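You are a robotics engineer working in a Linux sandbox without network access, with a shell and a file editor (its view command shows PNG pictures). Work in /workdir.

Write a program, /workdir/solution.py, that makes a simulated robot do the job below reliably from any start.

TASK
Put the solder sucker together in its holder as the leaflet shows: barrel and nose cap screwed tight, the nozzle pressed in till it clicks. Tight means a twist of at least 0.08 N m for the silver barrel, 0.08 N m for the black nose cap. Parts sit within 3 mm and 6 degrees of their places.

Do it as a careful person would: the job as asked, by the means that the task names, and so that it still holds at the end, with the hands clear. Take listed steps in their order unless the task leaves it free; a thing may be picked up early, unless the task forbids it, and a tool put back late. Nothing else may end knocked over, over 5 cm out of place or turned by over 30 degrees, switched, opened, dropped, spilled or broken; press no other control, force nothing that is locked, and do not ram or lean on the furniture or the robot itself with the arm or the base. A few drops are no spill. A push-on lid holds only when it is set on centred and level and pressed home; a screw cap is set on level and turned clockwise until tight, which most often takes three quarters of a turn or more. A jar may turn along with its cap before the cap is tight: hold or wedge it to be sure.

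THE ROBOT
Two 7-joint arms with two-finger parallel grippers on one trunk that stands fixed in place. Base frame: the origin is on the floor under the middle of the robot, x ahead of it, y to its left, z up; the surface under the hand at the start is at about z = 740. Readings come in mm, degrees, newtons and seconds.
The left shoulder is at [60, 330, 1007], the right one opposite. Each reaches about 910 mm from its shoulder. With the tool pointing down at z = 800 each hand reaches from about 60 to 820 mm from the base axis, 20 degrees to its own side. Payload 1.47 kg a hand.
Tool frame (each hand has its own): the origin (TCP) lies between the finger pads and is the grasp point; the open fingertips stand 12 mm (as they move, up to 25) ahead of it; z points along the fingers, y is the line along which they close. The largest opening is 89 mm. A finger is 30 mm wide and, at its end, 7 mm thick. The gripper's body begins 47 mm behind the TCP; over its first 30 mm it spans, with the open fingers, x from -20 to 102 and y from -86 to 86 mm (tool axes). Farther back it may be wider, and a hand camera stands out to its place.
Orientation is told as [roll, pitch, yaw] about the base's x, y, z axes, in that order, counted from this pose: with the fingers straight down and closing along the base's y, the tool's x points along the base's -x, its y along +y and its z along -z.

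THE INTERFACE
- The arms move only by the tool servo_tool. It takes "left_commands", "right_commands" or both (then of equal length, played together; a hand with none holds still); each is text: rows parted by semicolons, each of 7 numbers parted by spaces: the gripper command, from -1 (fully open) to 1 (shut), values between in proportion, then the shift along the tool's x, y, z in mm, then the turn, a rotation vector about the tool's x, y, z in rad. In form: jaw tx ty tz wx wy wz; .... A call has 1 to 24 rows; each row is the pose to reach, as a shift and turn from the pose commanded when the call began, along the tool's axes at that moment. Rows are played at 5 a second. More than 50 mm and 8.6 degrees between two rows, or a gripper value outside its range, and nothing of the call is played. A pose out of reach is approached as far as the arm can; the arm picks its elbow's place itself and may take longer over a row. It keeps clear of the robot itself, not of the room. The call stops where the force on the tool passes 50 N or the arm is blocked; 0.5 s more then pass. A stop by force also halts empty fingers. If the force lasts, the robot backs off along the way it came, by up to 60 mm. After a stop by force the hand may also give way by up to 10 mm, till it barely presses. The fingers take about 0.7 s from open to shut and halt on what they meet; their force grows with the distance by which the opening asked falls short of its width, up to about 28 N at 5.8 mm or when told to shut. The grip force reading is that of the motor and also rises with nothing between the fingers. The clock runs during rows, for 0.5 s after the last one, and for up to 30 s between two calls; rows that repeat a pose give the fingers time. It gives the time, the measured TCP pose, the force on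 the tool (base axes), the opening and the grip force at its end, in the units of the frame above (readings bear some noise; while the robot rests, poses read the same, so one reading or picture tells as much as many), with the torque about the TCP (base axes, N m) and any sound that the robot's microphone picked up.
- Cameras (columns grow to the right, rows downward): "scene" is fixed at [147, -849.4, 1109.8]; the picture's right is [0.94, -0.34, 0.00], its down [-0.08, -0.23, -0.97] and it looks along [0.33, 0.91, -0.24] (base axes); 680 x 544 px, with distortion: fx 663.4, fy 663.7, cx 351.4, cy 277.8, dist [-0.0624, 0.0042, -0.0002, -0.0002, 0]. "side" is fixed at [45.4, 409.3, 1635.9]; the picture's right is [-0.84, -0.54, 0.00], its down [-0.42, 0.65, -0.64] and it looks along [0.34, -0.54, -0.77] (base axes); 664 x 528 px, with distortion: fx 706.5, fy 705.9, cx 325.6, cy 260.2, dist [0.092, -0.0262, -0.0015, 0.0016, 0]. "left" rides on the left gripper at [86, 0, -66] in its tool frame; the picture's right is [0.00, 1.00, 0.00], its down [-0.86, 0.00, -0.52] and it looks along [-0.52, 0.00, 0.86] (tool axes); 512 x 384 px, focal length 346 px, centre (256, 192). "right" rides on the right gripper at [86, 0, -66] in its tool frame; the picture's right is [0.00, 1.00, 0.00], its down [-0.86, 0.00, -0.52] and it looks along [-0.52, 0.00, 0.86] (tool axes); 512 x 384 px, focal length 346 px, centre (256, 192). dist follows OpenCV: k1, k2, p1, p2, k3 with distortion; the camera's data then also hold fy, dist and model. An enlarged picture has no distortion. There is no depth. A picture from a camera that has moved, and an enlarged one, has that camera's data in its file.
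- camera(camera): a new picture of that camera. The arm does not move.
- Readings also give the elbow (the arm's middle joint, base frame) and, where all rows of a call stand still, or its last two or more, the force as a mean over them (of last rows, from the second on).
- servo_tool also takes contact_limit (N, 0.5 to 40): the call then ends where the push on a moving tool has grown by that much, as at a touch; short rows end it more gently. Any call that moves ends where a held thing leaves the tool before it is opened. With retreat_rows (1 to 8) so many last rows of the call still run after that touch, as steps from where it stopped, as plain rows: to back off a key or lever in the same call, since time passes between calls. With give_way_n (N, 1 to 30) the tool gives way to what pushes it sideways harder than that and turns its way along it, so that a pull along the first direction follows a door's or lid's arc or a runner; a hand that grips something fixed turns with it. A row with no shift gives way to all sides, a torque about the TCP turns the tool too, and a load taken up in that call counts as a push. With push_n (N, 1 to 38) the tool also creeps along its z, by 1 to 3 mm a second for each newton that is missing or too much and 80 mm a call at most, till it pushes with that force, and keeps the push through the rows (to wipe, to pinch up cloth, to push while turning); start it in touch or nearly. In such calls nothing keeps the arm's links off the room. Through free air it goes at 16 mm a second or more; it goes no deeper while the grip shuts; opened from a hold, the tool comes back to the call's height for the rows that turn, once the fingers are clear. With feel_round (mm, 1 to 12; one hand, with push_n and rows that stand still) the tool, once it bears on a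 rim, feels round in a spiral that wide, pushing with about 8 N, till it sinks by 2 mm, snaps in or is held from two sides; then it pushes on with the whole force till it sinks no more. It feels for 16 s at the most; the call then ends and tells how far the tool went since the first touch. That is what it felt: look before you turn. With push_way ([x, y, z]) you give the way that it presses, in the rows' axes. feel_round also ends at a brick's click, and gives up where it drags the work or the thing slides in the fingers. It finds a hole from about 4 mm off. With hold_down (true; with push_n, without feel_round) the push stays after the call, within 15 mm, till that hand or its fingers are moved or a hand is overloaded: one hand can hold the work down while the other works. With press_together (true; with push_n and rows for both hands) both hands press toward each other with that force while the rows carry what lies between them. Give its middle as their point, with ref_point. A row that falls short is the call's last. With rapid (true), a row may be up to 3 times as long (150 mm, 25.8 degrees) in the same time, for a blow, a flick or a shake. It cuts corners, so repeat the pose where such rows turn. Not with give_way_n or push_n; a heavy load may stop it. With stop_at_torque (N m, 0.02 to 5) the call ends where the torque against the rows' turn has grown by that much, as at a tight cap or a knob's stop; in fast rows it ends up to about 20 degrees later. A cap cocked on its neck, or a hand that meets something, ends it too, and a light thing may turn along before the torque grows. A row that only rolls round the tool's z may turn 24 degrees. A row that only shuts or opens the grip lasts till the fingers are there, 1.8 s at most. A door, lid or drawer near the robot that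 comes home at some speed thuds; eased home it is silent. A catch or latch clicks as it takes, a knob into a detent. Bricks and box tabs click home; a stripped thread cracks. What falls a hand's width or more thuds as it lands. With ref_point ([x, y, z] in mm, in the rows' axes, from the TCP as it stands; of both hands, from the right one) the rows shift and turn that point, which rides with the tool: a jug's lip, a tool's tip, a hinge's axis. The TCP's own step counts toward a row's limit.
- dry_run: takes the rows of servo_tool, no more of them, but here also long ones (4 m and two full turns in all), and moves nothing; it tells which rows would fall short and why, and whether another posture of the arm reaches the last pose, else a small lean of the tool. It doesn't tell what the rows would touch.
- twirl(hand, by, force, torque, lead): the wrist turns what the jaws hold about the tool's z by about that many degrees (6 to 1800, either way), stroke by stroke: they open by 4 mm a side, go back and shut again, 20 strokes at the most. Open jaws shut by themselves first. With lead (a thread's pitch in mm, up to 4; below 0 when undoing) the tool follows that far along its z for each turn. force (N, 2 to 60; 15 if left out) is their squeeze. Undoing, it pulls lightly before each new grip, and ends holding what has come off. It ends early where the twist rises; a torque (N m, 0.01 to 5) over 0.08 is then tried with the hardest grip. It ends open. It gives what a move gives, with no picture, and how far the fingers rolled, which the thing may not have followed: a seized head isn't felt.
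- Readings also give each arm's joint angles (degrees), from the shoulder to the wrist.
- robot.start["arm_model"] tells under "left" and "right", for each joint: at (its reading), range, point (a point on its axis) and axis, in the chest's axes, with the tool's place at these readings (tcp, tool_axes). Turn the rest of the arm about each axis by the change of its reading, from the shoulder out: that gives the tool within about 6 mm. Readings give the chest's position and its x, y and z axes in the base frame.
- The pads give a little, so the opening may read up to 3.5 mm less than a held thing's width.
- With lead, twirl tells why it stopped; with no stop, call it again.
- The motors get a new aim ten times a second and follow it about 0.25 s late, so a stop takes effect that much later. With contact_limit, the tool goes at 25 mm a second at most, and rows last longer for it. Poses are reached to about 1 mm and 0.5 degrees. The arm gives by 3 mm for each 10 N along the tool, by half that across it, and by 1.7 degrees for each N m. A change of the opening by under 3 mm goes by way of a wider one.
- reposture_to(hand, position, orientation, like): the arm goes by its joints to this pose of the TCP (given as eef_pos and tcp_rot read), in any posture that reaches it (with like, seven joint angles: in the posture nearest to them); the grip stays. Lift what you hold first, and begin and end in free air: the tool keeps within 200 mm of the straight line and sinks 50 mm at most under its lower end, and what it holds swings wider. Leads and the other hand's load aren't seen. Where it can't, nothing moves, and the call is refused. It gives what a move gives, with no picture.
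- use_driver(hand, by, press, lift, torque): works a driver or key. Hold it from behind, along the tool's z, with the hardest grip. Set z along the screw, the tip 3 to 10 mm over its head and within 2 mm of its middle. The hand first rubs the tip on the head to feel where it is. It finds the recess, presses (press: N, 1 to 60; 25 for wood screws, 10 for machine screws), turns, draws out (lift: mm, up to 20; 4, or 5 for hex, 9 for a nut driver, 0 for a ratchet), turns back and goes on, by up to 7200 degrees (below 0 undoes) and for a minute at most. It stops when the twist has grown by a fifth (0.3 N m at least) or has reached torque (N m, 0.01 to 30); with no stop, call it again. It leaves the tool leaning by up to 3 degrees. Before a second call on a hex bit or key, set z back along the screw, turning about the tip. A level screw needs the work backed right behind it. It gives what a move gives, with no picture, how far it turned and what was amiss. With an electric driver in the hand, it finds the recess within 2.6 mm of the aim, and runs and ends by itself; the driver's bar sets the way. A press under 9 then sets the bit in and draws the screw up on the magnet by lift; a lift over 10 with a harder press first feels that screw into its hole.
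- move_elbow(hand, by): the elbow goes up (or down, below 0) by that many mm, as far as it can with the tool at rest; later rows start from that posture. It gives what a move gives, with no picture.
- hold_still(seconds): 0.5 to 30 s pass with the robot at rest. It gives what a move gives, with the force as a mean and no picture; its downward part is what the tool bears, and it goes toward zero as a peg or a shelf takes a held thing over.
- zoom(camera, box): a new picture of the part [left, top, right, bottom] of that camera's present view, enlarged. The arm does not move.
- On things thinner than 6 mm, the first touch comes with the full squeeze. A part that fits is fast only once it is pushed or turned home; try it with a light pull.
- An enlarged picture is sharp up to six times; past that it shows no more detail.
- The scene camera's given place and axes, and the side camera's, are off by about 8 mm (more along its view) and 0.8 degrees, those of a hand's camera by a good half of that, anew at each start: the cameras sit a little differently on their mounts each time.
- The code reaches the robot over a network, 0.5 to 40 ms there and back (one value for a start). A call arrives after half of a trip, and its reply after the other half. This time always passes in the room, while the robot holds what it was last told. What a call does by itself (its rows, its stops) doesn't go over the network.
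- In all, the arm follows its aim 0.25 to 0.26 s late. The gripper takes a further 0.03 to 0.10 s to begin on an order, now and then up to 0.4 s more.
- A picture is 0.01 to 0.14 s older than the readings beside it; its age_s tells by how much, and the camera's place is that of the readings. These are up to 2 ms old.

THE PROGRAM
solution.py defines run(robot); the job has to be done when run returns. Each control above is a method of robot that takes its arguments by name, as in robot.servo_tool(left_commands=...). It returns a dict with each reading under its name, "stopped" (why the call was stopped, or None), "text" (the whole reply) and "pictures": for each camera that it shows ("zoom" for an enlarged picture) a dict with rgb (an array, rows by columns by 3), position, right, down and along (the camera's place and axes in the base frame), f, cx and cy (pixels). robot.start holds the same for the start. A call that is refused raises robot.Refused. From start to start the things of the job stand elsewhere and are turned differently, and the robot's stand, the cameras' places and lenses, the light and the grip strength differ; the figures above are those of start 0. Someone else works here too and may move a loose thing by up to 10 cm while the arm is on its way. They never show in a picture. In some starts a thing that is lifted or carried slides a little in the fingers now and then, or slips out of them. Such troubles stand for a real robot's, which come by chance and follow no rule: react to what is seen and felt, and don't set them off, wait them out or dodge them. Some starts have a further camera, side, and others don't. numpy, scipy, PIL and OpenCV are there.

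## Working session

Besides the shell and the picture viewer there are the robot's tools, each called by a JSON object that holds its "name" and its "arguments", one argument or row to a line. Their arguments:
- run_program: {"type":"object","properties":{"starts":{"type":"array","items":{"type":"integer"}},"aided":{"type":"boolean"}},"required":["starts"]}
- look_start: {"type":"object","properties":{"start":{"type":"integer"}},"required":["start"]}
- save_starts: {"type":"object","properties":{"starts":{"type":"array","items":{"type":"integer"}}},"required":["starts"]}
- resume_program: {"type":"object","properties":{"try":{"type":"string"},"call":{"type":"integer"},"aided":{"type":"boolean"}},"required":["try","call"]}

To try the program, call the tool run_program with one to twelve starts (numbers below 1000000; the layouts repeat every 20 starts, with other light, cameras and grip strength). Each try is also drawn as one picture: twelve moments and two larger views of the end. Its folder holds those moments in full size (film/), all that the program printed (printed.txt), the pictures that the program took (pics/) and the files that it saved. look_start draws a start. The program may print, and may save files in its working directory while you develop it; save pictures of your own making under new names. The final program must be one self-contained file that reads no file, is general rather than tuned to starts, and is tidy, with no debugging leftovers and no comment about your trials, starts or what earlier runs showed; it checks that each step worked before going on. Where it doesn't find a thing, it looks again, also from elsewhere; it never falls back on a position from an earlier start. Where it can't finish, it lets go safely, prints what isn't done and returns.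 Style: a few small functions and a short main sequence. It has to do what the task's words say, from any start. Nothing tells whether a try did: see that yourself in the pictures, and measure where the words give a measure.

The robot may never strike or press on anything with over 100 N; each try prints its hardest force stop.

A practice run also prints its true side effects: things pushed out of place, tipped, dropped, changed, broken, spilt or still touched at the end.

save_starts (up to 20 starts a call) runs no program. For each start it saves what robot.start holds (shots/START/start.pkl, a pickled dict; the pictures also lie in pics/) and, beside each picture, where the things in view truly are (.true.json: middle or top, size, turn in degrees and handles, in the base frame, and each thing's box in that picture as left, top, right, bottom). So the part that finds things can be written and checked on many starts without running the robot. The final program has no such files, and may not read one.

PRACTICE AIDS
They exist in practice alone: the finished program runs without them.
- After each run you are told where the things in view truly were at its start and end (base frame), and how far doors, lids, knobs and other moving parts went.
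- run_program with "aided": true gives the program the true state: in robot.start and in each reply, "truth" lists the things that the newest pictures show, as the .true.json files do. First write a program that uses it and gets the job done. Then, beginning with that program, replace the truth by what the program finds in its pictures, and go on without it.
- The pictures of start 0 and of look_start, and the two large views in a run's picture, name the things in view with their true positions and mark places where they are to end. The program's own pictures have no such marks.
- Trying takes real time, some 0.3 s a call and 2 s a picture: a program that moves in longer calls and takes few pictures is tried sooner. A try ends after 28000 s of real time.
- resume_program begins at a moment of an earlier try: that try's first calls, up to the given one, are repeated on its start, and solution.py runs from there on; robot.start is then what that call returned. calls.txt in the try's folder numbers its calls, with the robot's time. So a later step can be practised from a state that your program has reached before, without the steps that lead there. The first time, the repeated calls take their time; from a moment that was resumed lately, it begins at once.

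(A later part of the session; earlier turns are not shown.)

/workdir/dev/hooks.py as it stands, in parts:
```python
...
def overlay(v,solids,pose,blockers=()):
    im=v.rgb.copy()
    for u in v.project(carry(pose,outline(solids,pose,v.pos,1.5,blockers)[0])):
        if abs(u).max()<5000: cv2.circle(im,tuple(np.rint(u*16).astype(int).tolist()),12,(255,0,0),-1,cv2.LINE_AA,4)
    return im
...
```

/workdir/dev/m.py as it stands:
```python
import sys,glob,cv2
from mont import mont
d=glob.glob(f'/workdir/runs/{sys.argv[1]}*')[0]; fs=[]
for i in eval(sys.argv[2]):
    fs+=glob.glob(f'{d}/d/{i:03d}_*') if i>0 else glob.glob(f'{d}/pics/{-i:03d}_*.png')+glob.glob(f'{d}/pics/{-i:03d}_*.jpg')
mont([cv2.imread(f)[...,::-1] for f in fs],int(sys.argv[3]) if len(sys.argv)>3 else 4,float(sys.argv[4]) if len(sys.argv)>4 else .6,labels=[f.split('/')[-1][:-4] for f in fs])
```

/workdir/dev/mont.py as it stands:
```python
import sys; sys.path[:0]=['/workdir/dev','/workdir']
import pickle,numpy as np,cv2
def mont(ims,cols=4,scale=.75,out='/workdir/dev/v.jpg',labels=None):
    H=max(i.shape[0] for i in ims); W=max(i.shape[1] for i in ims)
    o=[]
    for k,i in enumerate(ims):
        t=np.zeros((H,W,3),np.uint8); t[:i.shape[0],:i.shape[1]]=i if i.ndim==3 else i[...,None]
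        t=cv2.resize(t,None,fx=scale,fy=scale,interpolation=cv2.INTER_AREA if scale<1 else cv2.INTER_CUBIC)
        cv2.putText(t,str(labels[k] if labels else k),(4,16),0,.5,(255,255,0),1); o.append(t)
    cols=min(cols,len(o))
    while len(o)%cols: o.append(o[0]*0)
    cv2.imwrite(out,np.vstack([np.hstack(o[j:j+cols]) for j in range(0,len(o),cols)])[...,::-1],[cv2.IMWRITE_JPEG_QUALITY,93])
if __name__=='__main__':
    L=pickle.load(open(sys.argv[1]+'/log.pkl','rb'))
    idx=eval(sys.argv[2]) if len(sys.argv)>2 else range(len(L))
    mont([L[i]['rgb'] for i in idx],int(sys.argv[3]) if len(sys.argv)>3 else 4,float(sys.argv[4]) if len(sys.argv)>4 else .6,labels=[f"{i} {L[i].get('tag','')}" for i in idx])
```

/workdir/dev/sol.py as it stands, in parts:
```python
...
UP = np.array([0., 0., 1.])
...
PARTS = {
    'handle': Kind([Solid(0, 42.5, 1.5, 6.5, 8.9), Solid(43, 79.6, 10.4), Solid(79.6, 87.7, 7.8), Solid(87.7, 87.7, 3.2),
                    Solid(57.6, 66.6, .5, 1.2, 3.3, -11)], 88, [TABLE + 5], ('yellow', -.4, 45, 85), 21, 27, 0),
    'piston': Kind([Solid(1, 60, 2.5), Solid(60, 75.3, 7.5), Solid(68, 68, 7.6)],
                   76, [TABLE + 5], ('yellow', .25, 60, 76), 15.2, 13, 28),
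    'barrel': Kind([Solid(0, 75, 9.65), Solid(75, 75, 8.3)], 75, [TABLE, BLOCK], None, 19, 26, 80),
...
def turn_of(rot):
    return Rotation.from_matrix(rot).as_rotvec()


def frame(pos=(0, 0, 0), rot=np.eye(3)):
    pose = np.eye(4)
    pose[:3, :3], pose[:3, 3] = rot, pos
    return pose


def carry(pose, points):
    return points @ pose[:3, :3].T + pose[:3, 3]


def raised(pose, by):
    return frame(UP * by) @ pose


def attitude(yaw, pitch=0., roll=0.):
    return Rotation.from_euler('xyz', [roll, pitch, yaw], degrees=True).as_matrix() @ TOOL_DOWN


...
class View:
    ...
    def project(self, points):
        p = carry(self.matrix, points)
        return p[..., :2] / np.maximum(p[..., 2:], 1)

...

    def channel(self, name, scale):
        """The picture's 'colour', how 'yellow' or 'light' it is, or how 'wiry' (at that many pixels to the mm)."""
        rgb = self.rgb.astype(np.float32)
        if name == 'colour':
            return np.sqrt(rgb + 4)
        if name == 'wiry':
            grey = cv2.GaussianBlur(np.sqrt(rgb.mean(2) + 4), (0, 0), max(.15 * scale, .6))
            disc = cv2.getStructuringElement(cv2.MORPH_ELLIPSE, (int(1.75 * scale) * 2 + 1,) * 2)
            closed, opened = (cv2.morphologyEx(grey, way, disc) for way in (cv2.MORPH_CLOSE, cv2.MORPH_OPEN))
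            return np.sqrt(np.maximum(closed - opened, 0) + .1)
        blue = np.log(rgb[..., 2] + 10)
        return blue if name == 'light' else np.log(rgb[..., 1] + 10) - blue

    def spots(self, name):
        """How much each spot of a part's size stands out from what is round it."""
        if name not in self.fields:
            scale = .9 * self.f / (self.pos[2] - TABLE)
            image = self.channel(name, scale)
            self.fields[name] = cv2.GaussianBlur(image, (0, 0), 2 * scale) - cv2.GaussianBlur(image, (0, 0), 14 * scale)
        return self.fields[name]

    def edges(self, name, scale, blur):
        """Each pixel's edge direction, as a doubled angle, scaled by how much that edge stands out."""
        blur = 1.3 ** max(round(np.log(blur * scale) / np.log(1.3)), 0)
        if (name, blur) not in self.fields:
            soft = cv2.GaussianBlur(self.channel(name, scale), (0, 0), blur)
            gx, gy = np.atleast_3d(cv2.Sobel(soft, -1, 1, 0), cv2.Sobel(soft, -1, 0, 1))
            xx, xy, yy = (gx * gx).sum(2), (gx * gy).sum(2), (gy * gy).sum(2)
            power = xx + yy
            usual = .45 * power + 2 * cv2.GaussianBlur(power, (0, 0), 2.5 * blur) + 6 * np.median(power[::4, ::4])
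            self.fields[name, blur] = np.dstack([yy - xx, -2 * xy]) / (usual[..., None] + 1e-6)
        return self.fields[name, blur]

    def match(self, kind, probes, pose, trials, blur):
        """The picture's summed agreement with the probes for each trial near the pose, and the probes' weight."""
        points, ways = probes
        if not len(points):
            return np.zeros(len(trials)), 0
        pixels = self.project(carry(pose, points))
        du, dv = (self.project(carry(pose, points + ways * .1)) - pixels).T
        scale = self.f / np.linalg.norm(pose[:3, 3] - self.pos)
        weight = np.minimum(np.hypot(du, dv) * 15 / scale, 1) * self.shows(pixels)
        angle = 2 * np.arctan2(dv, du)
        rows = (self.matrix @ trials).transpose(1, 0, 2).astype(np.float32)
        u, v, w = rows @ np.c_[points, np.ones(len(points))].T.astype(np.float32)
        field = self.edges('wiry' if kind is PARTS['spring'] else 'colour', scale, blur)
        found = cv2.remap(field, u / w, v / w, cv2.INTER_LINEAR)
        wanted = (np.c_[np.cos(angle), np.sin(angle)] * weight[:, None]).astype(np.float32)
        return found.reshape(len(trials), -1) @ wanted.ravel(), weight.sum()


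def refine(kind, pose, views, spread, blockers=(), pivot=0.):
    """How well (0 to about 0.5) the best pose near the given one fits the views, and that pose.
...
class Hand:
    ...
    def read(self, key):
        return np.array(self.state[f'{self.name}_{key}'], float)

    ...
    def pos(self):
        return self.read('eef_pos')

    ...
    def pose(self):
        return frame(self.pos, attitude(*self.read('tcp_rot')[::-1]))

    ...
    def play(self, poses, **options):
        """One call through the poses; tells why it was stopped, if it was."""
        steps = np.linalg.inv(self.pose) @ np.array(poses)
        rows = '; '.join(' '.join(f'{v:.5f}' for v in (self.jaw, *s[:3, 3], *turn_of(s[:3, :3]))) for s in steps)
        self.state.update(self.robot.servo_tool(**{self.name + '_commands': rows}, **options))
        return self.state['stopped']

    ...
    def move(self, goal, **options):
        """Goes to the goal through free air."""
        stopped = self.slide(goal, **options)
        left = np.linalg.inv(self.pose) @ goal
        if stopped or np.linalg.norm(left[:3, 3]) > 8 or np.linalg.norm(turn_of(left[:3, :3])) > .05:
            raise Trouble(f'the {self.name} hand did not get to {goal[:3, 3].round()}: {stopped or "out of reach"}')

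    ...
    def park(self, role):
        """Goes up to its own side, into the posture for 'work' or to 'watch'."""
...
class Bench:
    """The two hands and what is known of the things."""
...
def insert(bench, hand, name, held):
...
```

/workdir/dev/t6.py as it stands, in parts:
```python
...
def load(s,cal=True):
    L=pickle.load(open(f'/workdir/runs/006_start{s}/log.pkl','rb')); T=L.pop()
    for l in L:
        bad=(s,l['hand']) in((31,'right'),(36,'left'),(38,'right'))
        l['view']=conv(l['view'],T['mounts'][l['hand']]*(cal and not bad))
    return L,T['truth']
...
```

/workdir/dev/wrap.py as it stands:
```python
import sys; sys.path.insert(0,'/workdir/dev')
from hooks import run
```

```bash
cd /workdir && cut -c1-330 runs/012_start4/o.txt | grep -v search
```

```text
  calib left [441.5  72.  788. ] [441.94  72.   787.69] [-11.81  -2.17  10.51]
  calib right [441.94  72.   787.69] [441.88  71.93 788.59] [ 3.89 -3.06 -0.16]
  fit holder 0.39 foot [484.35 -50.43 740.33] axis [0. 0.] yaw -1.0 | moved [-0.65  0.57  0.33] top [-0.65  0.57  0.33] pics [1, 2, 3]
  fit handle 0.39 foot [555.54  73.91 745.45] axis [0.09 0.18] yaw 1.9 | moved [0.15 0.39 0.45] top [0.35 0.62 0.45] pics [4, 5]
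#91 t136.4 servo_tool right n3 {'contact_limit': 5} -> [554.8, 73.9, 832.6] [-0.5, 0.2, 1.5] F[0.4, -0.1, 0.1] T[-0.01, -0.02, -0.03] gap 32.9 0.1 
  fit handle 0.32 foot [485.93 -51.47 795.48] axis [-0.64  0.32] yaw 0.2 | moved [ 0.9  -0.7   0.34] top [-0.24 -0.05  0.33] pics [6, 7]
#112 t162.5 servo_tool right n16 {'contact_limit': 6} -> [485.3, -49.9, 866.5] [-0.1, 0.9, -2.9] F[0.7, -0.3, 1.9] T[-0.05, -0.05, 0.0] gap 20.5 26.0 stopped in row 4 (right hand): the force on the tool changed by as much as was asked; the commanded pose now lies on the row's line, as far along as the tool got
>> inserted handle [ 1.    0.21 33.05] deepest -3 mouth 35
  fit piston 0.39 foot [556.15 166.23 744.52] axis [-0.59 -2.39] yaw -0.0 | moved [ 0.65  2.73 -0.48] top [-0.14 -0.44 -0.55] pics [8, 9]
#139 t205.6 servo_tool left n3 {'contact_limit': 5} -> [554.6, 163.1, 833.3] [2.5, -0.6, -0.1] F[0.2, -0.7, -0.1] T[0.02, -0.02, 0.0] gap 26.8 0.2 
  fit piston 0.42 foot [484.35 -50.13 847.21] axis [-0.44  0.69] yaw -0.6 | moved [-0.03 -0.46  0.86] top [-0.74  0.3   0.85] pics [10, 11]
  fit stack 0.40 foot [484.96 -49.85 748.  ] axis [-0.09 -0.05] yaw -0.3 | moved [0.6  0.59 2.67] top [0.46 0.52 2.67] pics [12, 13]
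#157 t230.0 servo_tool left n24 {'contact_limit': 6} -> [486.2, -49.7, 864.7] [0.3, 0.4, -0.2] F[0.3, 1.2, 3.4] T[0.01, -0.02, -0.03] gap 15.1 17.2 
>> inserted piston [ 0.83  0.28 28.31] deepest 26.306931508449516 mouth 87.7
  fit barrel 0.53 foot [313.59   7.85 739.77] axis [0. 0.] yaw 0.0 | moved [-0.41  0.35 -0.23] top [-0.41  0.35 -0.23] pics [14, 15]
#183 t271.9 servo_tool right n3 {'contact_limit': 5} -> [313.0, 7.1, 815.4] [0.1, 0.0, 0.1] F[0.7, 0.1, 0.4] T[-0.03, 0.02, 0.01] gap 31.1 0.1 
  fit barrel 0.50 foot [483.63 -50.23 865.35] axis [ 0.11 -0.18] yaw 0.6 | moved [-0.6   0.03  0.78] top [-0.32 -0.21  0.78] pics [16, 17]
  fit stack 0.36 foot [484.63 -50.88 748.21] axis [0.18 0.75] yaw -0.4 | moved [-0.32 -1.03  0.21] top [0.15 0.41 0.2 ] pics [18, 19]
#202 t295.5 servo_tool right n12 {'contact_limit': 6} -> [486.6, -48.5, 905.4] [-0.9, 0.3, 0.2] F[-0.2, -0.5, 0.3] T[0.06, -0.01, 0.01] gap 19.2 19.4 stopped in row 10 (right hand): the force on the tool changed by as much as was asked; the commanded pose now lies on the row's line, as far along as the tool got
>> inserted barrel [ 0.65  0.58 83.07] deepest 77 mouth 103.3
#208 t338.7 twirl right n1 {'by': 720, 'force': 20, 'torque': 0.15, 'lead': 1} -> [486.0, -48.0, 904.4] [1.3, 0.0, 179.6] F[-0.1, 1.4, -0.3] T[-0.01, 0.01, -0.01] gap 30.0 0.1 fingers rolled: 720.0 strokes: 5
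>> t: 338.7
left_eef_pos: [429.6, 450.0, 1099.5]
left_tcp_rot: [0.0, -30.2, -90.0]
left_contact_force: [0.6, -0.4, 0.3]
left_mean force: [-0.1, 0.07, 0.06]
left_wrist_torque: [0.03, -0.01, 0.01]
left_finger_gap: 27.1
left_grasp_force: 0.0
left_joint angles: [18.9, -10.1, -47.9, 104.7, 19.1, 96.4, 62.1]
left_elbow: [55.6, 373.7, 1302.3]
right_eef_pos: [486.0, -48.0, 904.4]
right_tcp_rot: [1.3, 0.0, 179.6]
right_contact_force: [-0.1, 1.4, -0.3]
right_mean force: [-0.09, 0.01, -0.25]
right_wrist_torque: [-0.01, 0.01, -0.01]
right_finger_gap: 30.0
right_grasp_force: 0.1
right_joint angles: [-80.4, -38.2, 101.7, 110.2, 39.8, 67.3, 6.5]
right_elbow: [80.1, -136.4, 1232.8]
chest position: [0.1, -0.1, 1007.1]
chest axes: [[1.0, 0.0, 0.0], [0.0, 1.0, 0.0], [0.0, 0.0, 1.0]]
fingers rolled: 720.0
strokes: 5
#209 t371.9 twirl right n1 {'by': 720, 'force': 20, 'torque': 0.15, 'lead': 1} -> [485.0, -47.6, 903.7] [1.0, -1.0, -141.2] F[-0.5, 0.2, -0.3] T[-0.02, -0.02, 0.0] gap 29.3 0.1 fingers rolled: 369.0 strokes: 5 stopped: the twist at the wrist rose to the torque asked for
>> t: 371.9
left_eef_pos: [429.5, 450.0, 1099.5]
left_tcp_rot: [0.0, -30.2, -90.0]
left_contact_force: [0.8, -0.1, 0.5]
left_mean force: [0.05, -0.06, 0.02]
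left_wrist_torque: [-0.01, 0.04, 0.0]
left_finger_gap: 27.1
left_grasp_force: 0.0
left_joint angles: [18.8, -10.1, -47.9, 104.7, 19.1, 96.4, 62.1]
left_elbow: [55.6, 373.7, 1302.3]
right_eef_pos: [485.0, -47.6, 903.7]
right_tcp_rot: [1.0, -1.0, -141.2]
right_contact_force: [-0.5, 0.2, -0.3]
right_mean force: [-0.02, -0.26, 0.06]
right_wrist_torque: [-0.02, -0.02, 0.0]
right_finger_gap: 29.3
right_grasp_force: 0.1
right_joint angles: [-84.7, -29.1, 110.2, 111.2, 29.7, 62.3, -26.0]
right_elbow: [93.3, -168.0, 1254.5]
chest position: [0.1, -0.1, 1007.1]
chest axes: [[1.0, 0.0, 0.0], [0.0, 1.0, 0.0], [0.0, 0.0, 1.0]]
fingers rolled: 369.0
strokes: 5
stopped: the twist at the wrist rose to the torque asked for
  fit spring 0.44 foot [593.71 -12.36 739.84] axis [0. 0.] yaw 0.0 | moved [-0.79 -0.36 -0.16] top [-0.79 -0.36 -0.16] pics [20, 21]
#222 t388.8 servo_tool right n3 {'contact_limit': 5} -> [595.6, -11.0, 792.8] [0.1, 0.1, -15.3] F[-0.5, -0.2, -0.2] T[-0.01, 0.04, -0.01] gap 25.8 0.1 
  fit spring 0.22 foot [483.8  -48.66 918.96] axis [0.19 0.06] yaw 14.5 | moved [-1.3   0.54  1.41] top [-1.45 -0.02  1.41] pics [22, 23]
  fit stack 0.44 foot [485.04 -50.3  748.37] axis [-0. -0.] yaw -0.4 | moved [0.41 0.58 0.17] top [-0.07 -1.47  0.16] pics [24, 25]
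#244 t413.8 servo_tool right n12 {'contact_limit': 6} -> [487.5, -49.1, 955.4] [-0.5, -0.2, -0.3] F[-0.3, 0.2, -0.4] T[0.0, 0.01, 0.02] gap 13.2 17.6 stopped in row 4 (right hand): the force on the tool changed by as much as was asked; the commanded pose now lies on the row's line, as far along as the tool got
>> inserted spring [  1.02   0.93 154.47] deepest 129.44756241595775 mouth 155
  fit filter 0.46 foot [429.87 118.54 765.87] axis [0. 0.] yaw 0.0 | moved [-1.13  0.04 -0.13] top [-1.13  0.04 -0.13] pics [26, 27]
#263 t437.0 servo_tool right n3 {'contact_limit': 5} -> [430.1, 118.0, 796.5] [0.0, 0.0, -14.9] F[0.0, 0.0, -0.3] T[0.0, 0.0, 0.01] gap 26.5 0.1 
  fit filter 0.36 foot [485.37 -48.5  917.98] axis [ 0.11 -0.3 ] yaw 14.6 | moved [0.26 0.47 0.21] top [0.31 0.44 0.21] pics [28, 29]
  fit stack 0.39 foot [485.26 -50.09 747.97] axis [-0.08  0.07] yaw -0.1 | moved [ 0.21  0.21 -0.4 ] top [ 0.01  0.42 -0.4 ] pics [30, 31]
#288 t465.6 servo_tool right n4 {'contact_limit': 6} -> [486.2, -49.5, 935.0] [-0.3, -0.8, -0.4] F[2.5, 0.2, 2.5] T[0.0, -0.04, 0.01] gap 14.7 17.1 stopped in row 4 (right hand): the force on the tool changed by as much as was asked; the commanded pose now lies on the row's line, as far along as the tool got
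>> inserted filter [  1.84   0.52 157.02] deepest 151.9820496965434 mouth 155
#291 t467.2 servo_tool right n4 {} -> [485.4, -49.2, 934.1] [-0.3, -0.8, -0.3] F[0.0, 1.4, -0.2] T[0.01, 0.02, -0.02] gap 26.6 0.1 heard: thud
  fit cap 0.48 foot [513.02 160.47 766.42] axis [0. 0.] yaw 0.0 | moved [-0.48 -0.03  0.42] top [-0.48 -0.03  0.42] pics [32, 33]
#310 t491.9 servo_tool right n3 {'contact_limit': 5} -> [512.8, 159.9, 797.8] [0.3, 0.1, 0.3] F[-0.1, 0.6, -1.4] T[0.0, 0.01, 0.04] gap 36.1 0.1 
#317 t504.0 servo_tool left n12 {} -> [484.5, 116.7, 969.5] [0.0, -52.8, -90.2] F[0.1, 0.0, -0.6] T[0.01, 0.0, -0.02] gap 27.1 0.0 heard: thud
  fit cap 0.46 foot [484.94 -50.47 916.58] axis [0.93 0.55] yaw 0.5 | moved [ 0.17 -0.38 -0.24] top [ 0.46 -0.26 -0.24] pics [34, 35]
  fit stack 0.47 foot [484.95 -50.33 747.99] axis [-0.13  0.06] yaw 0.0 | moved [-0.31 -0.25  0.02] top [-0.45 -0.29  0.02] pics [36, 37]
#332 t517.6 servo_tool right n5 {'contact_limit': 6} -> [484.5, -50.9, 929.8] [0.4, -1.0, 0.1] F[-0.2, 1.0, -1.4] T[0.0, 0.05, 0.04] gap 24.6 26.6 
>> inserted cap [  0.27  -0.61 150.49] deepest 150.67539976406655 mouth 155
#338 t563.1 twirl right n1 {'by': 720, 'force': 20, 'torque': 0.15, 'lead': 1} -> [483.0, -50.0, 929.6] [0.1, 1.3, 179.9] F[-0.3, 0.1, 0.0] T[-0.01, 0.0, 0.0] gap 37.7 0.0 fingers rolled: 720.0 strokes: 5
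>> t: 563.1
left_eef_pos: [430.0, 449.9, 1100.0]
left_tcp_rot: [-0.1, -29.8, -89.9]
left_contact_force: [0.4, -0.3, -1.0]
left_mean force: [-0.07, 0.08, -0.04]
left_wrist_torque: [0.0, 0.01, 0.0]
left_finger_gap: 27.1
left_grasp_force: 0.0
left_joint angles: [22.1, -10.7, -50.4, 104.6, 18.1, 96.1, 63.0]
left_elbow: [52.1, 376.9, 1300.1]
right_eef_pos: [483.0, -50.0, 929.6]
right_tcp_rot: [0.1, 1.3, 179.9]
right_contact_force: [-0.3, 0.1, 0.0]
right_mean force: [0.03, 0.22, -0.08]
right_wrist_torque: [-0.01, 0.0, 0.0]
right_finger_gap: 37.7
right_grasp_force: 0.0
right_joint angles: [-77.1, -32.0, 99.8, 111.4, 34.2, 65.5, 9.5]
right_elbow: [74.4, -158.8, 1252.0]
chest position: [0.1, -0.1, 1007.1]
chest axes: [[1.0, 0.0, 0.0], [0.0, 1.0, 0.0], [0.0, 0.0, 1.0]]
fingers rolled: 720.0
strokes: 5
#339 t598.4 twirl right n1 {'by': 720, 'force': 20, 'torque': 0.15, 'lead': 1} -> [482.5, -48.8, 928.6] [0.3, 1.1, -140.8] F[-0.3, -1.0, -1.1] T[-0.01, -0.01, 0.0] gap 36.5 0.1 fingers rolled: 375.0 strokes: 5 stopped: the twist at the wrist rose to the torque asked for
>> t: 598.4
left_eef_pos: [430.0, 449.9, 1100.0]
left_tcp_rot: [-0.1, -29.8, -89.9]
left_contact_force: [-0.6, -0.4, -0.9]
left_mean force: [0.08, -0.02, -0.12]
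left_wrist_torque: [-0.03, 0.01, -0.01]
left_finger_gap: 27.1
left_grasp_force: 0.1
left_joint angles: [22.1, -10.7, -50.3, 104.6, 18.1, 96.1, 63.0]
left_elbow: [52.1, 376.9, 1300.1]
right_eef_pos: [482.5, -48.8, 928.6]
right_tcp_rot: [0.3, 1.1, -140.8]
right_contact_force: [-0.3, -1.0, -1.1]
right_mean force: [0.09, 0.12, -0.14]
right_wrist_torque: [-0.01, -0.01, 0.0]
right_finger_gap: 36.5
right_grasp_force: 0.1
right_joint angles: [-81.4, -23.2, 107.8, 112.4, 25.2, 61.3, -23.5]
right_elbow: [89.9, -193.2, 1268.6]
chest position: [0.1, -0.1, 1007.1]
chest axes: [[1.0, 0.0, 0.0], [0.0, 1.0, 0.0], [0.0, 0.0, 1.0]]
fingers rolled: 375.0
strokes: 5
stopped: the twist at the wrist rose to the torque asked for
  fit nozzle 0.43 foot [441.86  71.77 760.75] axis [0.25 0.01] yaw -0.0 | moved [-1.14 -0.23  0.75] top [-1.01 -0.23  0.75] pics [38, 39]
#352 t616.1 servo_tool right n3 {'contact_limit': 5} -> [443.1, 71.6, 795.5] [0.1, 0.4, 0.0] F[-0.2, 0.0, 0.3] T[0.01, 0.04, 0.02] gap 24.0 0.0 
  fit nozzle 0.30 foot [485.9  -49.8  924.69] axis [0.29 0.41] yaw -0.7 | moved [ 0.52  0.16 -0.56] top [ 0.78  0.26 -0.56] pics [40, 41]
  fit stack 0.49 foot [484.97 -50.15 748.1 ] axis [0.09 0.02] yaw -0.8 | moved [0.02 0.18 0.11] top [0.63 0.09 0.11] pics [42, 43]
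#375 t642.8 servo_tool right n7 {'contact_limit': 6} -> [484.7, -50.2, 945.4] [0.4, -1.0, -0.1] F[-0.7, 0.8, -0.2] T[-0.01, -0.01, -0.01] gap 12.2 18.0 stopped in row 5 (right hand): the force on the tool changed by as much as was asked; the commanded pose now lies on the row's line, as far along as the tool got
>> inserted nozzle [  0.34   0.13 161.1 ] deepest 154 mouth 163
#378 t645.6 servo_tool right n11 {'contact_limit': 25} -> [486.7, -49.0, 944.0] [0.7, -1.4, -0.2] F[-0.7, 0.1, 10.6] T[-0.04, -0.02, 0.04] gap 12.2 18.4 
>> t: 645.6
left_eef_pos: [484.5, 112.2, 979.1]
left_tcp_rot: [0.0, -52.9, -89.9]
left_contact_force: [-0.4, 0.2, -0.4]
left_mean force: [0.13, 0.31, 0.08]
left_wrist_torque: [-0.01, 0.01, -0.01]
left_finger_gap: 27.1
left_grasp_force: 0.0
left_joint angles: [36.2, -2.7, -28.9, 129.7, 61.0, 62.7, 62.3]
left_elbow: [101.0, 332.9, 1304.7]
right_eef_pos: [486.7, -49.0, 944.0]
right_tcp_rot: [0.7, -1.4, -0.2]
right_contact_force: [-0.7, 0.1, 10.6]
right_mean force: [-0.34, -0.35, 10.19]
right_wrist_torque: [-0.04, -0.02, 0.04]
right_finger_gap: 12.2
right_grasp_force: 18.4
right_joint angles: [-100.3, -11.8, 130.6, 111.4, 10.2, 59.7, -153.9]
right_elbow: [114.2, -245.3, 1287.7]
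right joints allow a turn about the tool's z of: [360.0, -20.0]
chest position: [-0.1, -0.1, 1007.1]
chest axes: [[1.0, 0.0, 0.0002], [0.0, 1.0, 0.0], [-0.0002, 0.0, 1.0]]
real 407 calls 387
```

```bash
cd /workdir && cut -c1-250 runs/012_start4/c.txt | sed 's/ F\[.*gap [0-9. ]*/ /; s/.... joints allow a turn about the tool.s z of://; s/servo_tool//' | awk -F'[# ]' '($2>=226 && $2<=245)||($2>=270&&$2<=289)' | cut -c1-150; cd dev; python m.py 012 "[6,7,10,11,12,13,16,17,18,19,22,23,24,25,28,29,30,31,34,35,40,41,42,43]" 6 .55
```

```text
#226 t395.0  right n7 {} -> [595.2, -11.3, 980.6] [-0.1, -0.1, -14.7] [-123.8, -36.1, 141.3, 71.8, 21.9, 79.3, -146.2]
#227 t396.5  right n5 {} -> [483.5, -50.8, 983.3] [0.1, 0.1, -0.3] [-107.2, -8.8, 138.0, 106.2, 6.5, 67.4, -151.1]
#228 t397.6  right n3 {} -> [485.8, -48.0, 971.4] [-0.8, 0.3, -0.3] [-107.2, -10.8, 137.9, 106.0, 7.3, 66.8, -151.5]
#229 t400.6  left n12 {} -> [485.2, 118.4, 969.7] [-0.2, -52.6, -89.6] [33.1, -1.8, -26.8, 130.1, 61.3, 62.9, 60.9]
#234 t402.5  right n3 {} -> [485.9, -49.9, 958.0] [-0.8, 0.3, -0.3] [-106.9, -11.4, 137.5, 107.7, 7.9, 64.8, -152.1]
#235 t403.6  right n3 {} -> [486.9, -49.2, 959.6] [-0.5, -0.3, -0.3] [-106.7, -11.0, 137.3, 108.1, 7.6, 64.0, -151.9]
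#236 t404.7  right n3 {} -> [486.8, -50.1, 958.7] [-0.8, 0.3, -0.3] [-106.9, -11.5, 137.3, 107.5, 8.0, 64.9, -152.3]
#237 t405.9  right n3 {} -> [486.8, -50.1, 958.7] [-0.8, 0.3, -0.3] [-106.9, -11.5, 137.3, 107.5, 8.0, 64.9, -152.3]
#238 t407.0  right n3 {} -> [486.0, -50.1, 958.8] [-1.0, -0.1, -0.3] [-106.4, -11.1, 137.2, 108.1, 7.3, 64.3, -151.6]
#239 t408.1  right n3 {} -> [487.1, -49.5, 958.7] [-0.3, 0.2, -0.3] [-106.8, -11.3, 137.2, 107.8, 8.3, 64.4, -152.4]
#240 t409.2  right n3 {} -> [486.6, -50.0, 959.0] [-1.0, -0.1, -0.3] [-106.4, -11.3, 137.0, 107.9, 7.5, 64.4, -151.8]
#241 t410.3  right n3 {} -> [486.7, -50.1, 959.0] [-0.8, 0.3, -0.3] [-106.7, -11.6, 137.1, 107.5, 8.1, 64.9, -152.3]
#242 t411.4  right n3 {} -> [486.6, -50.1, 959.0] [-0.8, 0.3, -0.3] [-106.7, -11.6, 137.1, 107.5, 8.1, 64.9, -152.3]
#243 t412.5  right n3 {} -> [486.7, -49.8, 959.0] [-0.5, -0.3, -0.3] [-106.3, -10.9, 136.9, 108.3, 7.7, 63.9, -151.9]
#244 t413.8  right n12 {'contact_limit': 6} -> [487.5, -49.1, 955.4] [-0.5, -0.2, -0.3] stopped in row 4 (right hand): the force on the tool changed b
#270 t444.8  right n3 {} -> [429.8, 119.3, 796.2] [0.0, 0.0, -14.9] [-103.9, -37.4, 150.1, 99.6, 23.6, 49.3, -129.5]
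#271 t445.9  right n3 {} -> [429.8, 118.8, 796.1] [0.1, 0.0, -14.9] [-103.9, -37.3, 150.0, 99.8, 23.6, 49.2, -129.5]
#272 t447.4  right n4 {} -> [429.8, 118.8, 796.1] [0.0, 0.0, -14.9] [-103.9, -37.3, 150.0, 99.8, 23.6, 49.2, -129.5]
#273 t449.1  right n6 {} -> [430.4, 117.8, 824.2] [0.1, 0.0, -14.9] [-102.8, -34.7, 148.2, 99.1, 22.2, 52.5, -128.8]
#274 t450.8  right n6 {} -> [430.8, 116.1, 958.0] [0.1, 0.0, -14.9] [-100.8, -25.6, 143.9, 89.7, 15.8, 69.7, -124.8]
#275 t452.7  right n7 {} -> [484.8, -51.3, 959.2] [-0.2, -0.1, -0.2] [-106.0, -10.4, 136.5, 108.8, 7.7, 63.9, -152.1]
#276 t453.8  right n3 {} -> [485.2, -48.7, 947.9] [0.2, -0.2, -0.3] [-105.8, -11.3, 136.5, 109.9, 8.9, 61.9, -152.7]
#277 t456.7  left n12 {} -> [484.4, 113.7, 969.2] [0.1, -52.7, -90.2] [37.7, -1.7, -30.7, 130.0, 61.5, 62.7, 60.7]
#282 t458.7  right n3 {} -> [486.0, -47.9, 941.6] [0.0, -0.4, -0.3] [-105.5, -12.1, 136.2, 110.3, 9.3, 60.9, -152.9]
#283 t459.9  right n3 {} -> [485.9, -50.5, 937.4] [0.1, -0.5, -0.4] [-105.4, -11.9, 135.9, 111.3, 9.3, 60.0, -153.1]
#284 t461.0  right n3 {} -> [485.1, -50.3, 936.8] [-0.2, -0.5, -0.2] [-105.1, -12.0, 135.9, 111.3, 9.0, 60.0, -153.0]
#285 t462.1  right n3 {} -> [485.4, -50.2, 935.4] [-0.2, -0.6, -0.2] [-105.1, -12.0, 135.8, 111.5, 9.1, 59.7, -153.0]
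#286 t463.2  right n3 {} -> [484.8, -50.9, 934.6] [-0.1, -0.3, -0.5] [-107.7, -11.5, 138.6, 111.6, 8.5, 59.7, -152.4]
#287 t464.3  right n3 {} -> [484.6, -50.2, 934.9] [-0.1, -0.4, -0.5] [-107.6, -11.5, 138.6, 111.7, 8.4, 59.6, -152.2]
#288 t465.6  right n4 {'contact_limit': 6} -> [486.2, -49.5, 935.0] [-0.3, -0.8, -0.4] stopped in row 4 (right hand): the force on the tool changed by
```

View /workdir/dev/v.jpg

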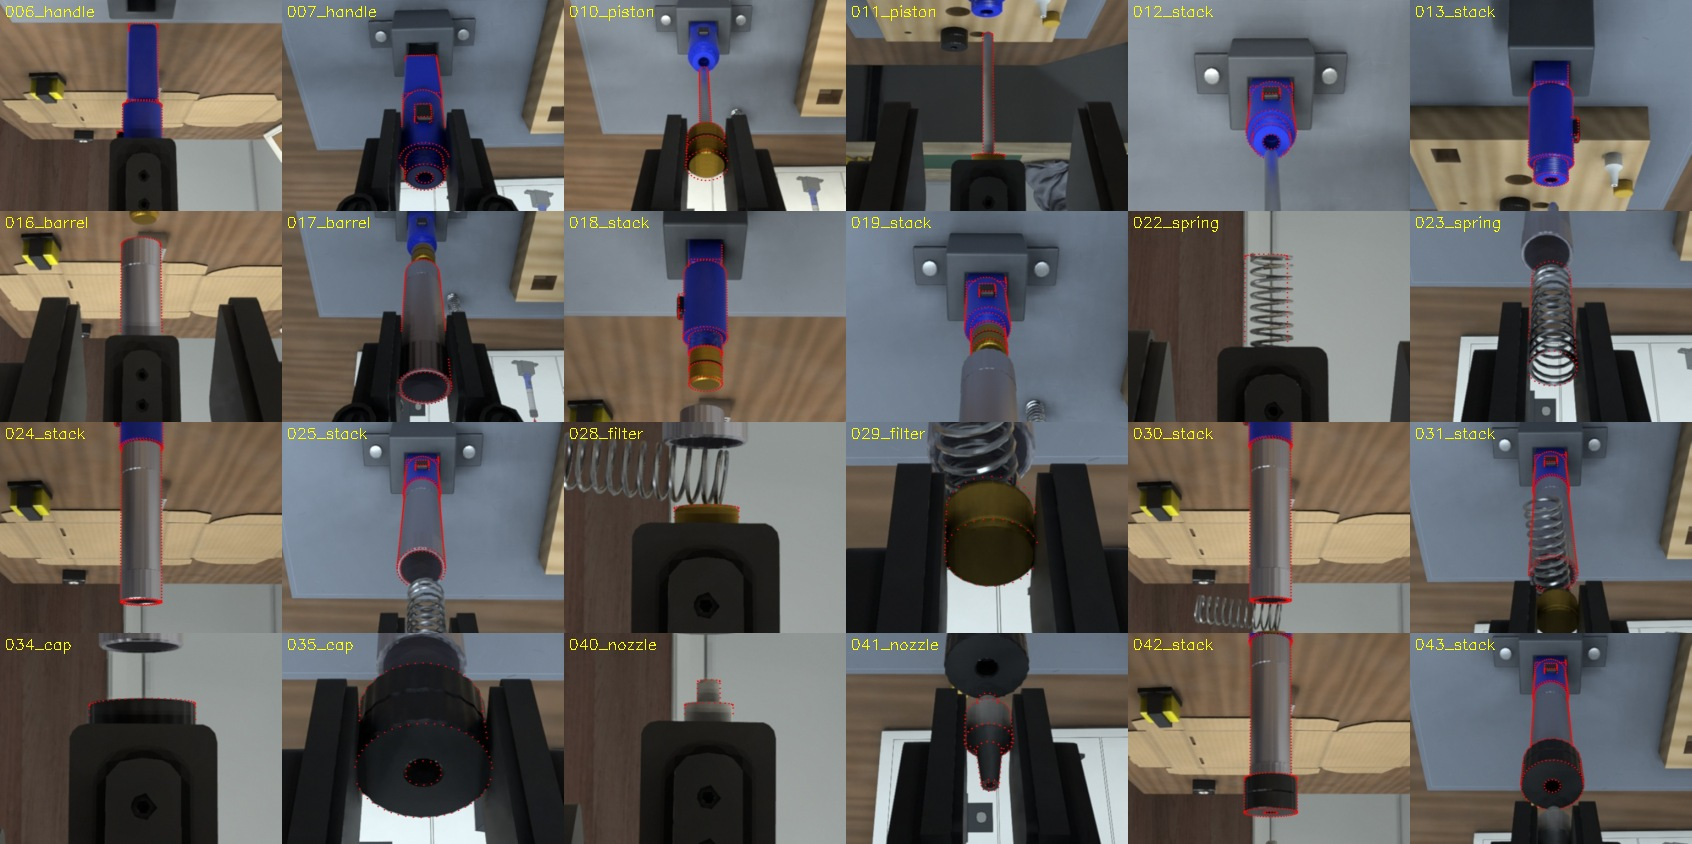

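```bash
cd /workdir
cat > solution.py <<'E'
import sys; sys.path.insert(0,'/workdir/dev')
from sol import *
np.set_printoptions(precision=1,suppress=True,linewidth=250)
def run(robot):
    b=Bench(robot); f=open('o.txt','w')
    def pr(*a): print(*a,file=f,flush=True)
    for h in b.hands: h.park('work')
    h=b.right; P=np.array([0,0,60.]); rng=np.random.default_rng(0)
    for gain,step,hold,opt in ((0,2,2,{}),(.6,2,2,{}),(1,2,2,{}),(.6,2,2,{'contact_limit':6}),(.6,1,2,{}),(.6,2,6,{})):
        E=[];R=[];Z=[];FF=[]
        for k in range(4):
            p=np.array([[485,-50],[535,-150],[434,-199],[434,0]][k]); G=frame([*p,930],attitude(-15))
            h.move(frame([*(p+rng.uniform(-60,60,2)),1000],attitude(-40))); h.move(raised(G,40)); h.move(G)
            e=[]
            for j in range(10):
                d=(carry(G,P)-carry(h.pose,P))*[1,1,0]; z=h.pos[2]
                h.play([frame(d*gain-UP*step)@h.pose]*hold,**opt)
                e.append((carry(h.pose,P)-carry(G,P))[:2]); Z.append(z-h.pos[2]); FF.append(h.read('mean force') if 'right_mean force' in b.state else [9,9,9])
            E.append(e); R.append(np.degrees(np.linalg.norm(turn_of(h.pose[:3,:3].T@G[:3,:3]))))
        E=np.array(E); pr(gain,step,hold,opt,'rot',np.array(R),'dz',np.mean(Z).round(2),np.std(Z).round(2),'F',np.std(FF,0)); pr(np.linalg.norm(E,axis=2))
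E
```

```text
(no output)
```

{"name": "run_program", "arguments": {
  "starts": [4]
}}

```text
start 4: the program ran to its end; ended at 375 s after 315 calls; force stops 0; side effects: none; picture: runs/013_start4/film.png
truly, at the start (base frame, mm): blue sucker handle middle [554.0, 74.0, 789.0], turned -90.0 degrees; brass piston middle [556.0, 164.0, 783.0], turned -90.0 degrees; steel spring middle [594.0, -12.0, 760.0], turned 144.0 degrees; yellow filter middle [430.0, 119.0, 771.0], turned 56.0 degrees; silver barrel middle [313.0, 8.0, 777.0], turned -176.0 degrees; black nose cap middle [513.0, 161.0, 774.0], turned -77.0 degrees; white nozzle middle [442.0, 72.0, 774.0], turned -90.0 degrees; sucker parts block middle [500.0, 120.0, 753.0], turned -90.0 degrees; yellow taped transformer middle [375.0, -340.0, 754.0], turned -84.0 degrees; silver heat sink middle [495.0, -340.0, 750.0], turned -95.0 degrees; leaflet middle [771.0, 83.0, 873.0], turned -89.0 degrees
truly, at the end (base frame, mm): blue sucker handle middle [554.0, 74.0, 789.0], turned -90.0 degrees; brass piston middle [556.0, 164.0, 783.0], turned -90.0 degrees; steel spring middle [594.0, -12.0, 760.0], turned 144.0 degrees; yellow filter middle [430.0, 119.0, 771.0], turned 56.0 degrees; silver barrel middle [313.0, 8.0, 777.0], turned -176.0 degrees; black nose cap middle [513.0, 161.0, 774.0], turned -77.0 degrees; white nozzle middle [442.0, 72.0, 774.0], turned -90.0 degrees; sucker parts block middle [500.0, 120.0, 753.0], turned -90.0 degrees; leaflet middle [771.0, 83.0, 873.0], turned -89.0 degrees; silver heat sink middle [495.0, -340.0, 750.0], turned -95.0 degrees
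truly, parts that move: brown flat box left side turns from 90 (shut) to 0 (open) degrees: 0 at the start, 0 to 0 on the way, 0 at the end; brown flat box left front ear turns from 90 (shut) to 0 (open) degrees: -0 at the start, -0 to -0 on the way, -0 at the end; brown flat box left back ear turns from 90 (shut) to 0 (open) degrees: 0 at the start, 0 to 0 on the way, 0 at the end; brown flat box back wall turns from 90 (shut) to 0 (open) degrees: -0 at the start, -0 to -0 on the way, -0 at the end; brown flat box left lid wing turns from 90 (shut) to 0 (open) degrees: 0 at the start, 0 to 0 on the way, 0 at the end; brown flat box inner wall turns from 90 (shut) to 0 (open) degrees: 0 at the start, 0 to 0 on the way, 0 at the end; brown flat box lid turns from 90 (shut) to 0 (open) degrees: -0 at the start, -0 to -0 on the way, -0 at the end
```

```bash
cd /workdir && cat runs/013_start4/o.txt; cp dev/wrap.py solution.py
```

```text
0 2 2 {} rot [0.1 0.1 0.4 0.1] dz 2.01 0.53 F [0.2 0.2 0.3]
[[1.5 1.2 1.5 1.3 1.6 2.6 2.4 1.8 1.8 1.8]
 [1.  1.  1.  0.7 1.  0.9 0.8 0.9 0.9 0.5]
 [1.4 1.7 2.1 2.  1.9 1.  0.9 1.2 1.4 1.4]
 [0.4 0.4 0.3 0.9 0.6 0.8 1.  1.1 1.1 1. ]]
0.6 2 2 {} rot [0.3 0.3 0.2 0. ] dz 2.0 0.41 F [0.2 0.3 0.2]
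[[0.9 0.9 0.6 0.5 0.5 0.9 0.9 0.4 0.7 0.9]
 [1.1 0.4 0.6 0.7 0.7 0.4 1.1 0.6 0.8 0.6]
 [1.2 1.1 1.  0.2 0.2 0.3 0.1 0.1 0.3 0.1]
 [0.8 0.9 0.1 0.1 0.2 0.4 0.4 0.5 0.3 0.7]]
1 2 2 {} rot [0.2 0.2 0.4 0.2] dz 2.07 0.51 F [0.1 0.1 0.3]
[[1.2 0.4 0.3 0.2 0.6 0.7 0.3 0.7 1.  0.2]
 [0.4 0.1 0.6 0.7 0.4 0.5 0.7 0.6 1.  0.8]
 [0.3 0.4 0.3 0.3 0.7 0.6 0.5 0.6 0.6 0.8]
 [1.2 0.6 0.7 0.2 0.9 0.7 0.7 0.8 0.9 0.9]]
0.6 2 2 {'contact_limit': 6} rot [0.3 0.2 0.2 0.2] dz 1.92 0.41 F [0.2 0.1 0.2]
[[0.6 0.9 0.8 0.8 0.9 0.9 0.5 0.3 0.5 0.3]
 [0.9 1.  0.3 0.3 1.  0.3 0.6 0.6 0.4 1. ]
 [1.2 0.9 0.2 0.9 0.9 0.7 1.1 0.3 0.6 0.5]
 [0.5 0.4 0.4 0.8 0.4 0.3 0.1 0.5 0.7 0.4]]
0.6 1 2 {} rot [0.2 0.3 0.4 0.2] dz 0.99 0.44 F [0.3 0.1 0.1]
[[0.6 1.1 0.7 0.4 0.3 0.9 0.4 0.2 0.3 0.5]
 [0.6 0.5 0.6 0.6 0.6 0.6 0.8 0.9 0.3 0.2]
 [0.4 0.4 0.4 0.2 0.9 0.7 0.2 0.3 0.4 0.8]
 [0.2 0.3 0.8 0.2 0.2 0.3 0.2 0.5 0.5 0.1]]
0.6 2 6 {} rot [0.4 0.2 0.2 0.2] dz 1.95 0.43 F [0.1 0.1 0.2]
[[0.7 0.6 1.  0.6 0.4 0.7 0.5 0.7 0.7 0.9]
 [0.5 0.4 0.6 0.5 0.5 0.7 0.8 0.9 0.7 0.3]
 [0.2 1.  1.4 0.5 0.6 0.6 0.1 0.1 0.  0.9]
 [0.6 0.6 0.5 0.8 0.7 0.4 0.4 1.1 0.2 0.2]]
```

```bash
cd /workdir/dev && python - <<'E'
s=open('sol.py').read()
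a=s.index("    def channel(self"); b=s.index("    def spots(self")
s=s[:a]+'''    def channel(self, name, scale, way=None):
        """The picture's 'colour', how 'yellow' or 'light' it is, or how 'wiry': all round, or along a way (degrees)."""
        rgb = self.rgb.astype(np.float32)
        if name == 'colour':
            return np.sqrt(rgb + 4)
        if name == 'wiry':
            grey = cv2.GaussianBlur(np.sqrt(rgb.mean(2) + 4), (0, 0), max(.15 * scale, .6))
            v, u = np.mgrid[-20:21, -20:21] if scale < 8 else np.mgrid[-50:51, -50:51]
            span = np.hypot(u, v) < 1.8 * scale
            if way is not None:
                span = (np.hypot(u, v) < 2.1 * scale) & (abs(u * np.sin(np.radians(way)) - v * np.cos(np.radians(way))) < .7)
            closed, opened = (cv2.morphologyEx(grey, op, np.uint8(span)) for op in (cv2.MORPH_CLOSE, cv2.MORPH_OPEN))
            return np.sqrt(np.maximum(closed - opened, 0) + .1)
        blue = np.log(rgb[..., 2] + 10)
        return blue if name == 'light' else np.log(rgb[..., 1] + 10) - blue

'''+s[b:]
s=s.replace("def edges(self, name, scale, blur):","def edges(self, name, scale, blur, way):").replace("(name, blur) not in","(name, blur, way) not in").replace("self.channel(name, scale), (0, 0), blur)","self.channel(name, scale, way), (0, 0), blur)").replace("self.fields[name, blur]","self.fields[name, blur, way]")
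s=s.replace("""        field = self.edges('wiry' if kind is PARTS['spring'] else 'colour', scale, blur)
""","""        name, way = 'colour', None
        if kind is PARTS['spring']:
            du, dv = np.diff(self.project(carry(pose, np.outer([0, 1], UP))), axis=0)[0]
            name, way = 'wiry', round(np.degrees(np.arctan2(dv, du)) / 5) * 5 if scale > 3 else None
        field = self.edges(name, scale, blur, way)
""")
open('sol.py','w').write(s)
E
cat > t7.py <<'E'
import pickle,sys,glob
from hooks import *; from mont import mont
ims=[]
for f in pickle.load(open(glob.glob(f'/workdir/runs/{sys.argv[1]}*')[0]+'/fits.pkl','rb')):
    if f['name']=='spring':
        K=PARTS['spring']
        for k in range(3):
            s,p=refine(K,f['pose'],f['views'],f['spread'],f['blockers'],f['pivot']); print(round(s,2),(np.linalg.inv(f['pose'])@p)[:3,3],np.degrees(p[:2,2]))
        for v in f['views']:
            key=[k for k in v.fields][-1]; sc=v.f/np.linalg.norm(p[:3,3]-v.pos)
            ims+=[overlay(v,K.solids,p,f['blockers']),np.uint8(np.clip(v.channel('wiry',sc,key[2])*100,0,255))]
mont(ims,4,.7)
E
python t7.py 012
```

```text
0.3 [-0.91 -0.36  0.02] [0. 0.]
0.3 [-0.92 -0.36  0.03] [0. 0.]
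0.3 [-0.92 -0.32  0.07] [0. 0.]
0.35 [ 0.24 -0.04  1.49] [ 0.32 -0.39]
0.35 [ 0.26 -0.03  1.54] [ 0.3  -0.43]
0.35 [ 0.25 -0.    1.47] [ 0.34 -0.53]
```

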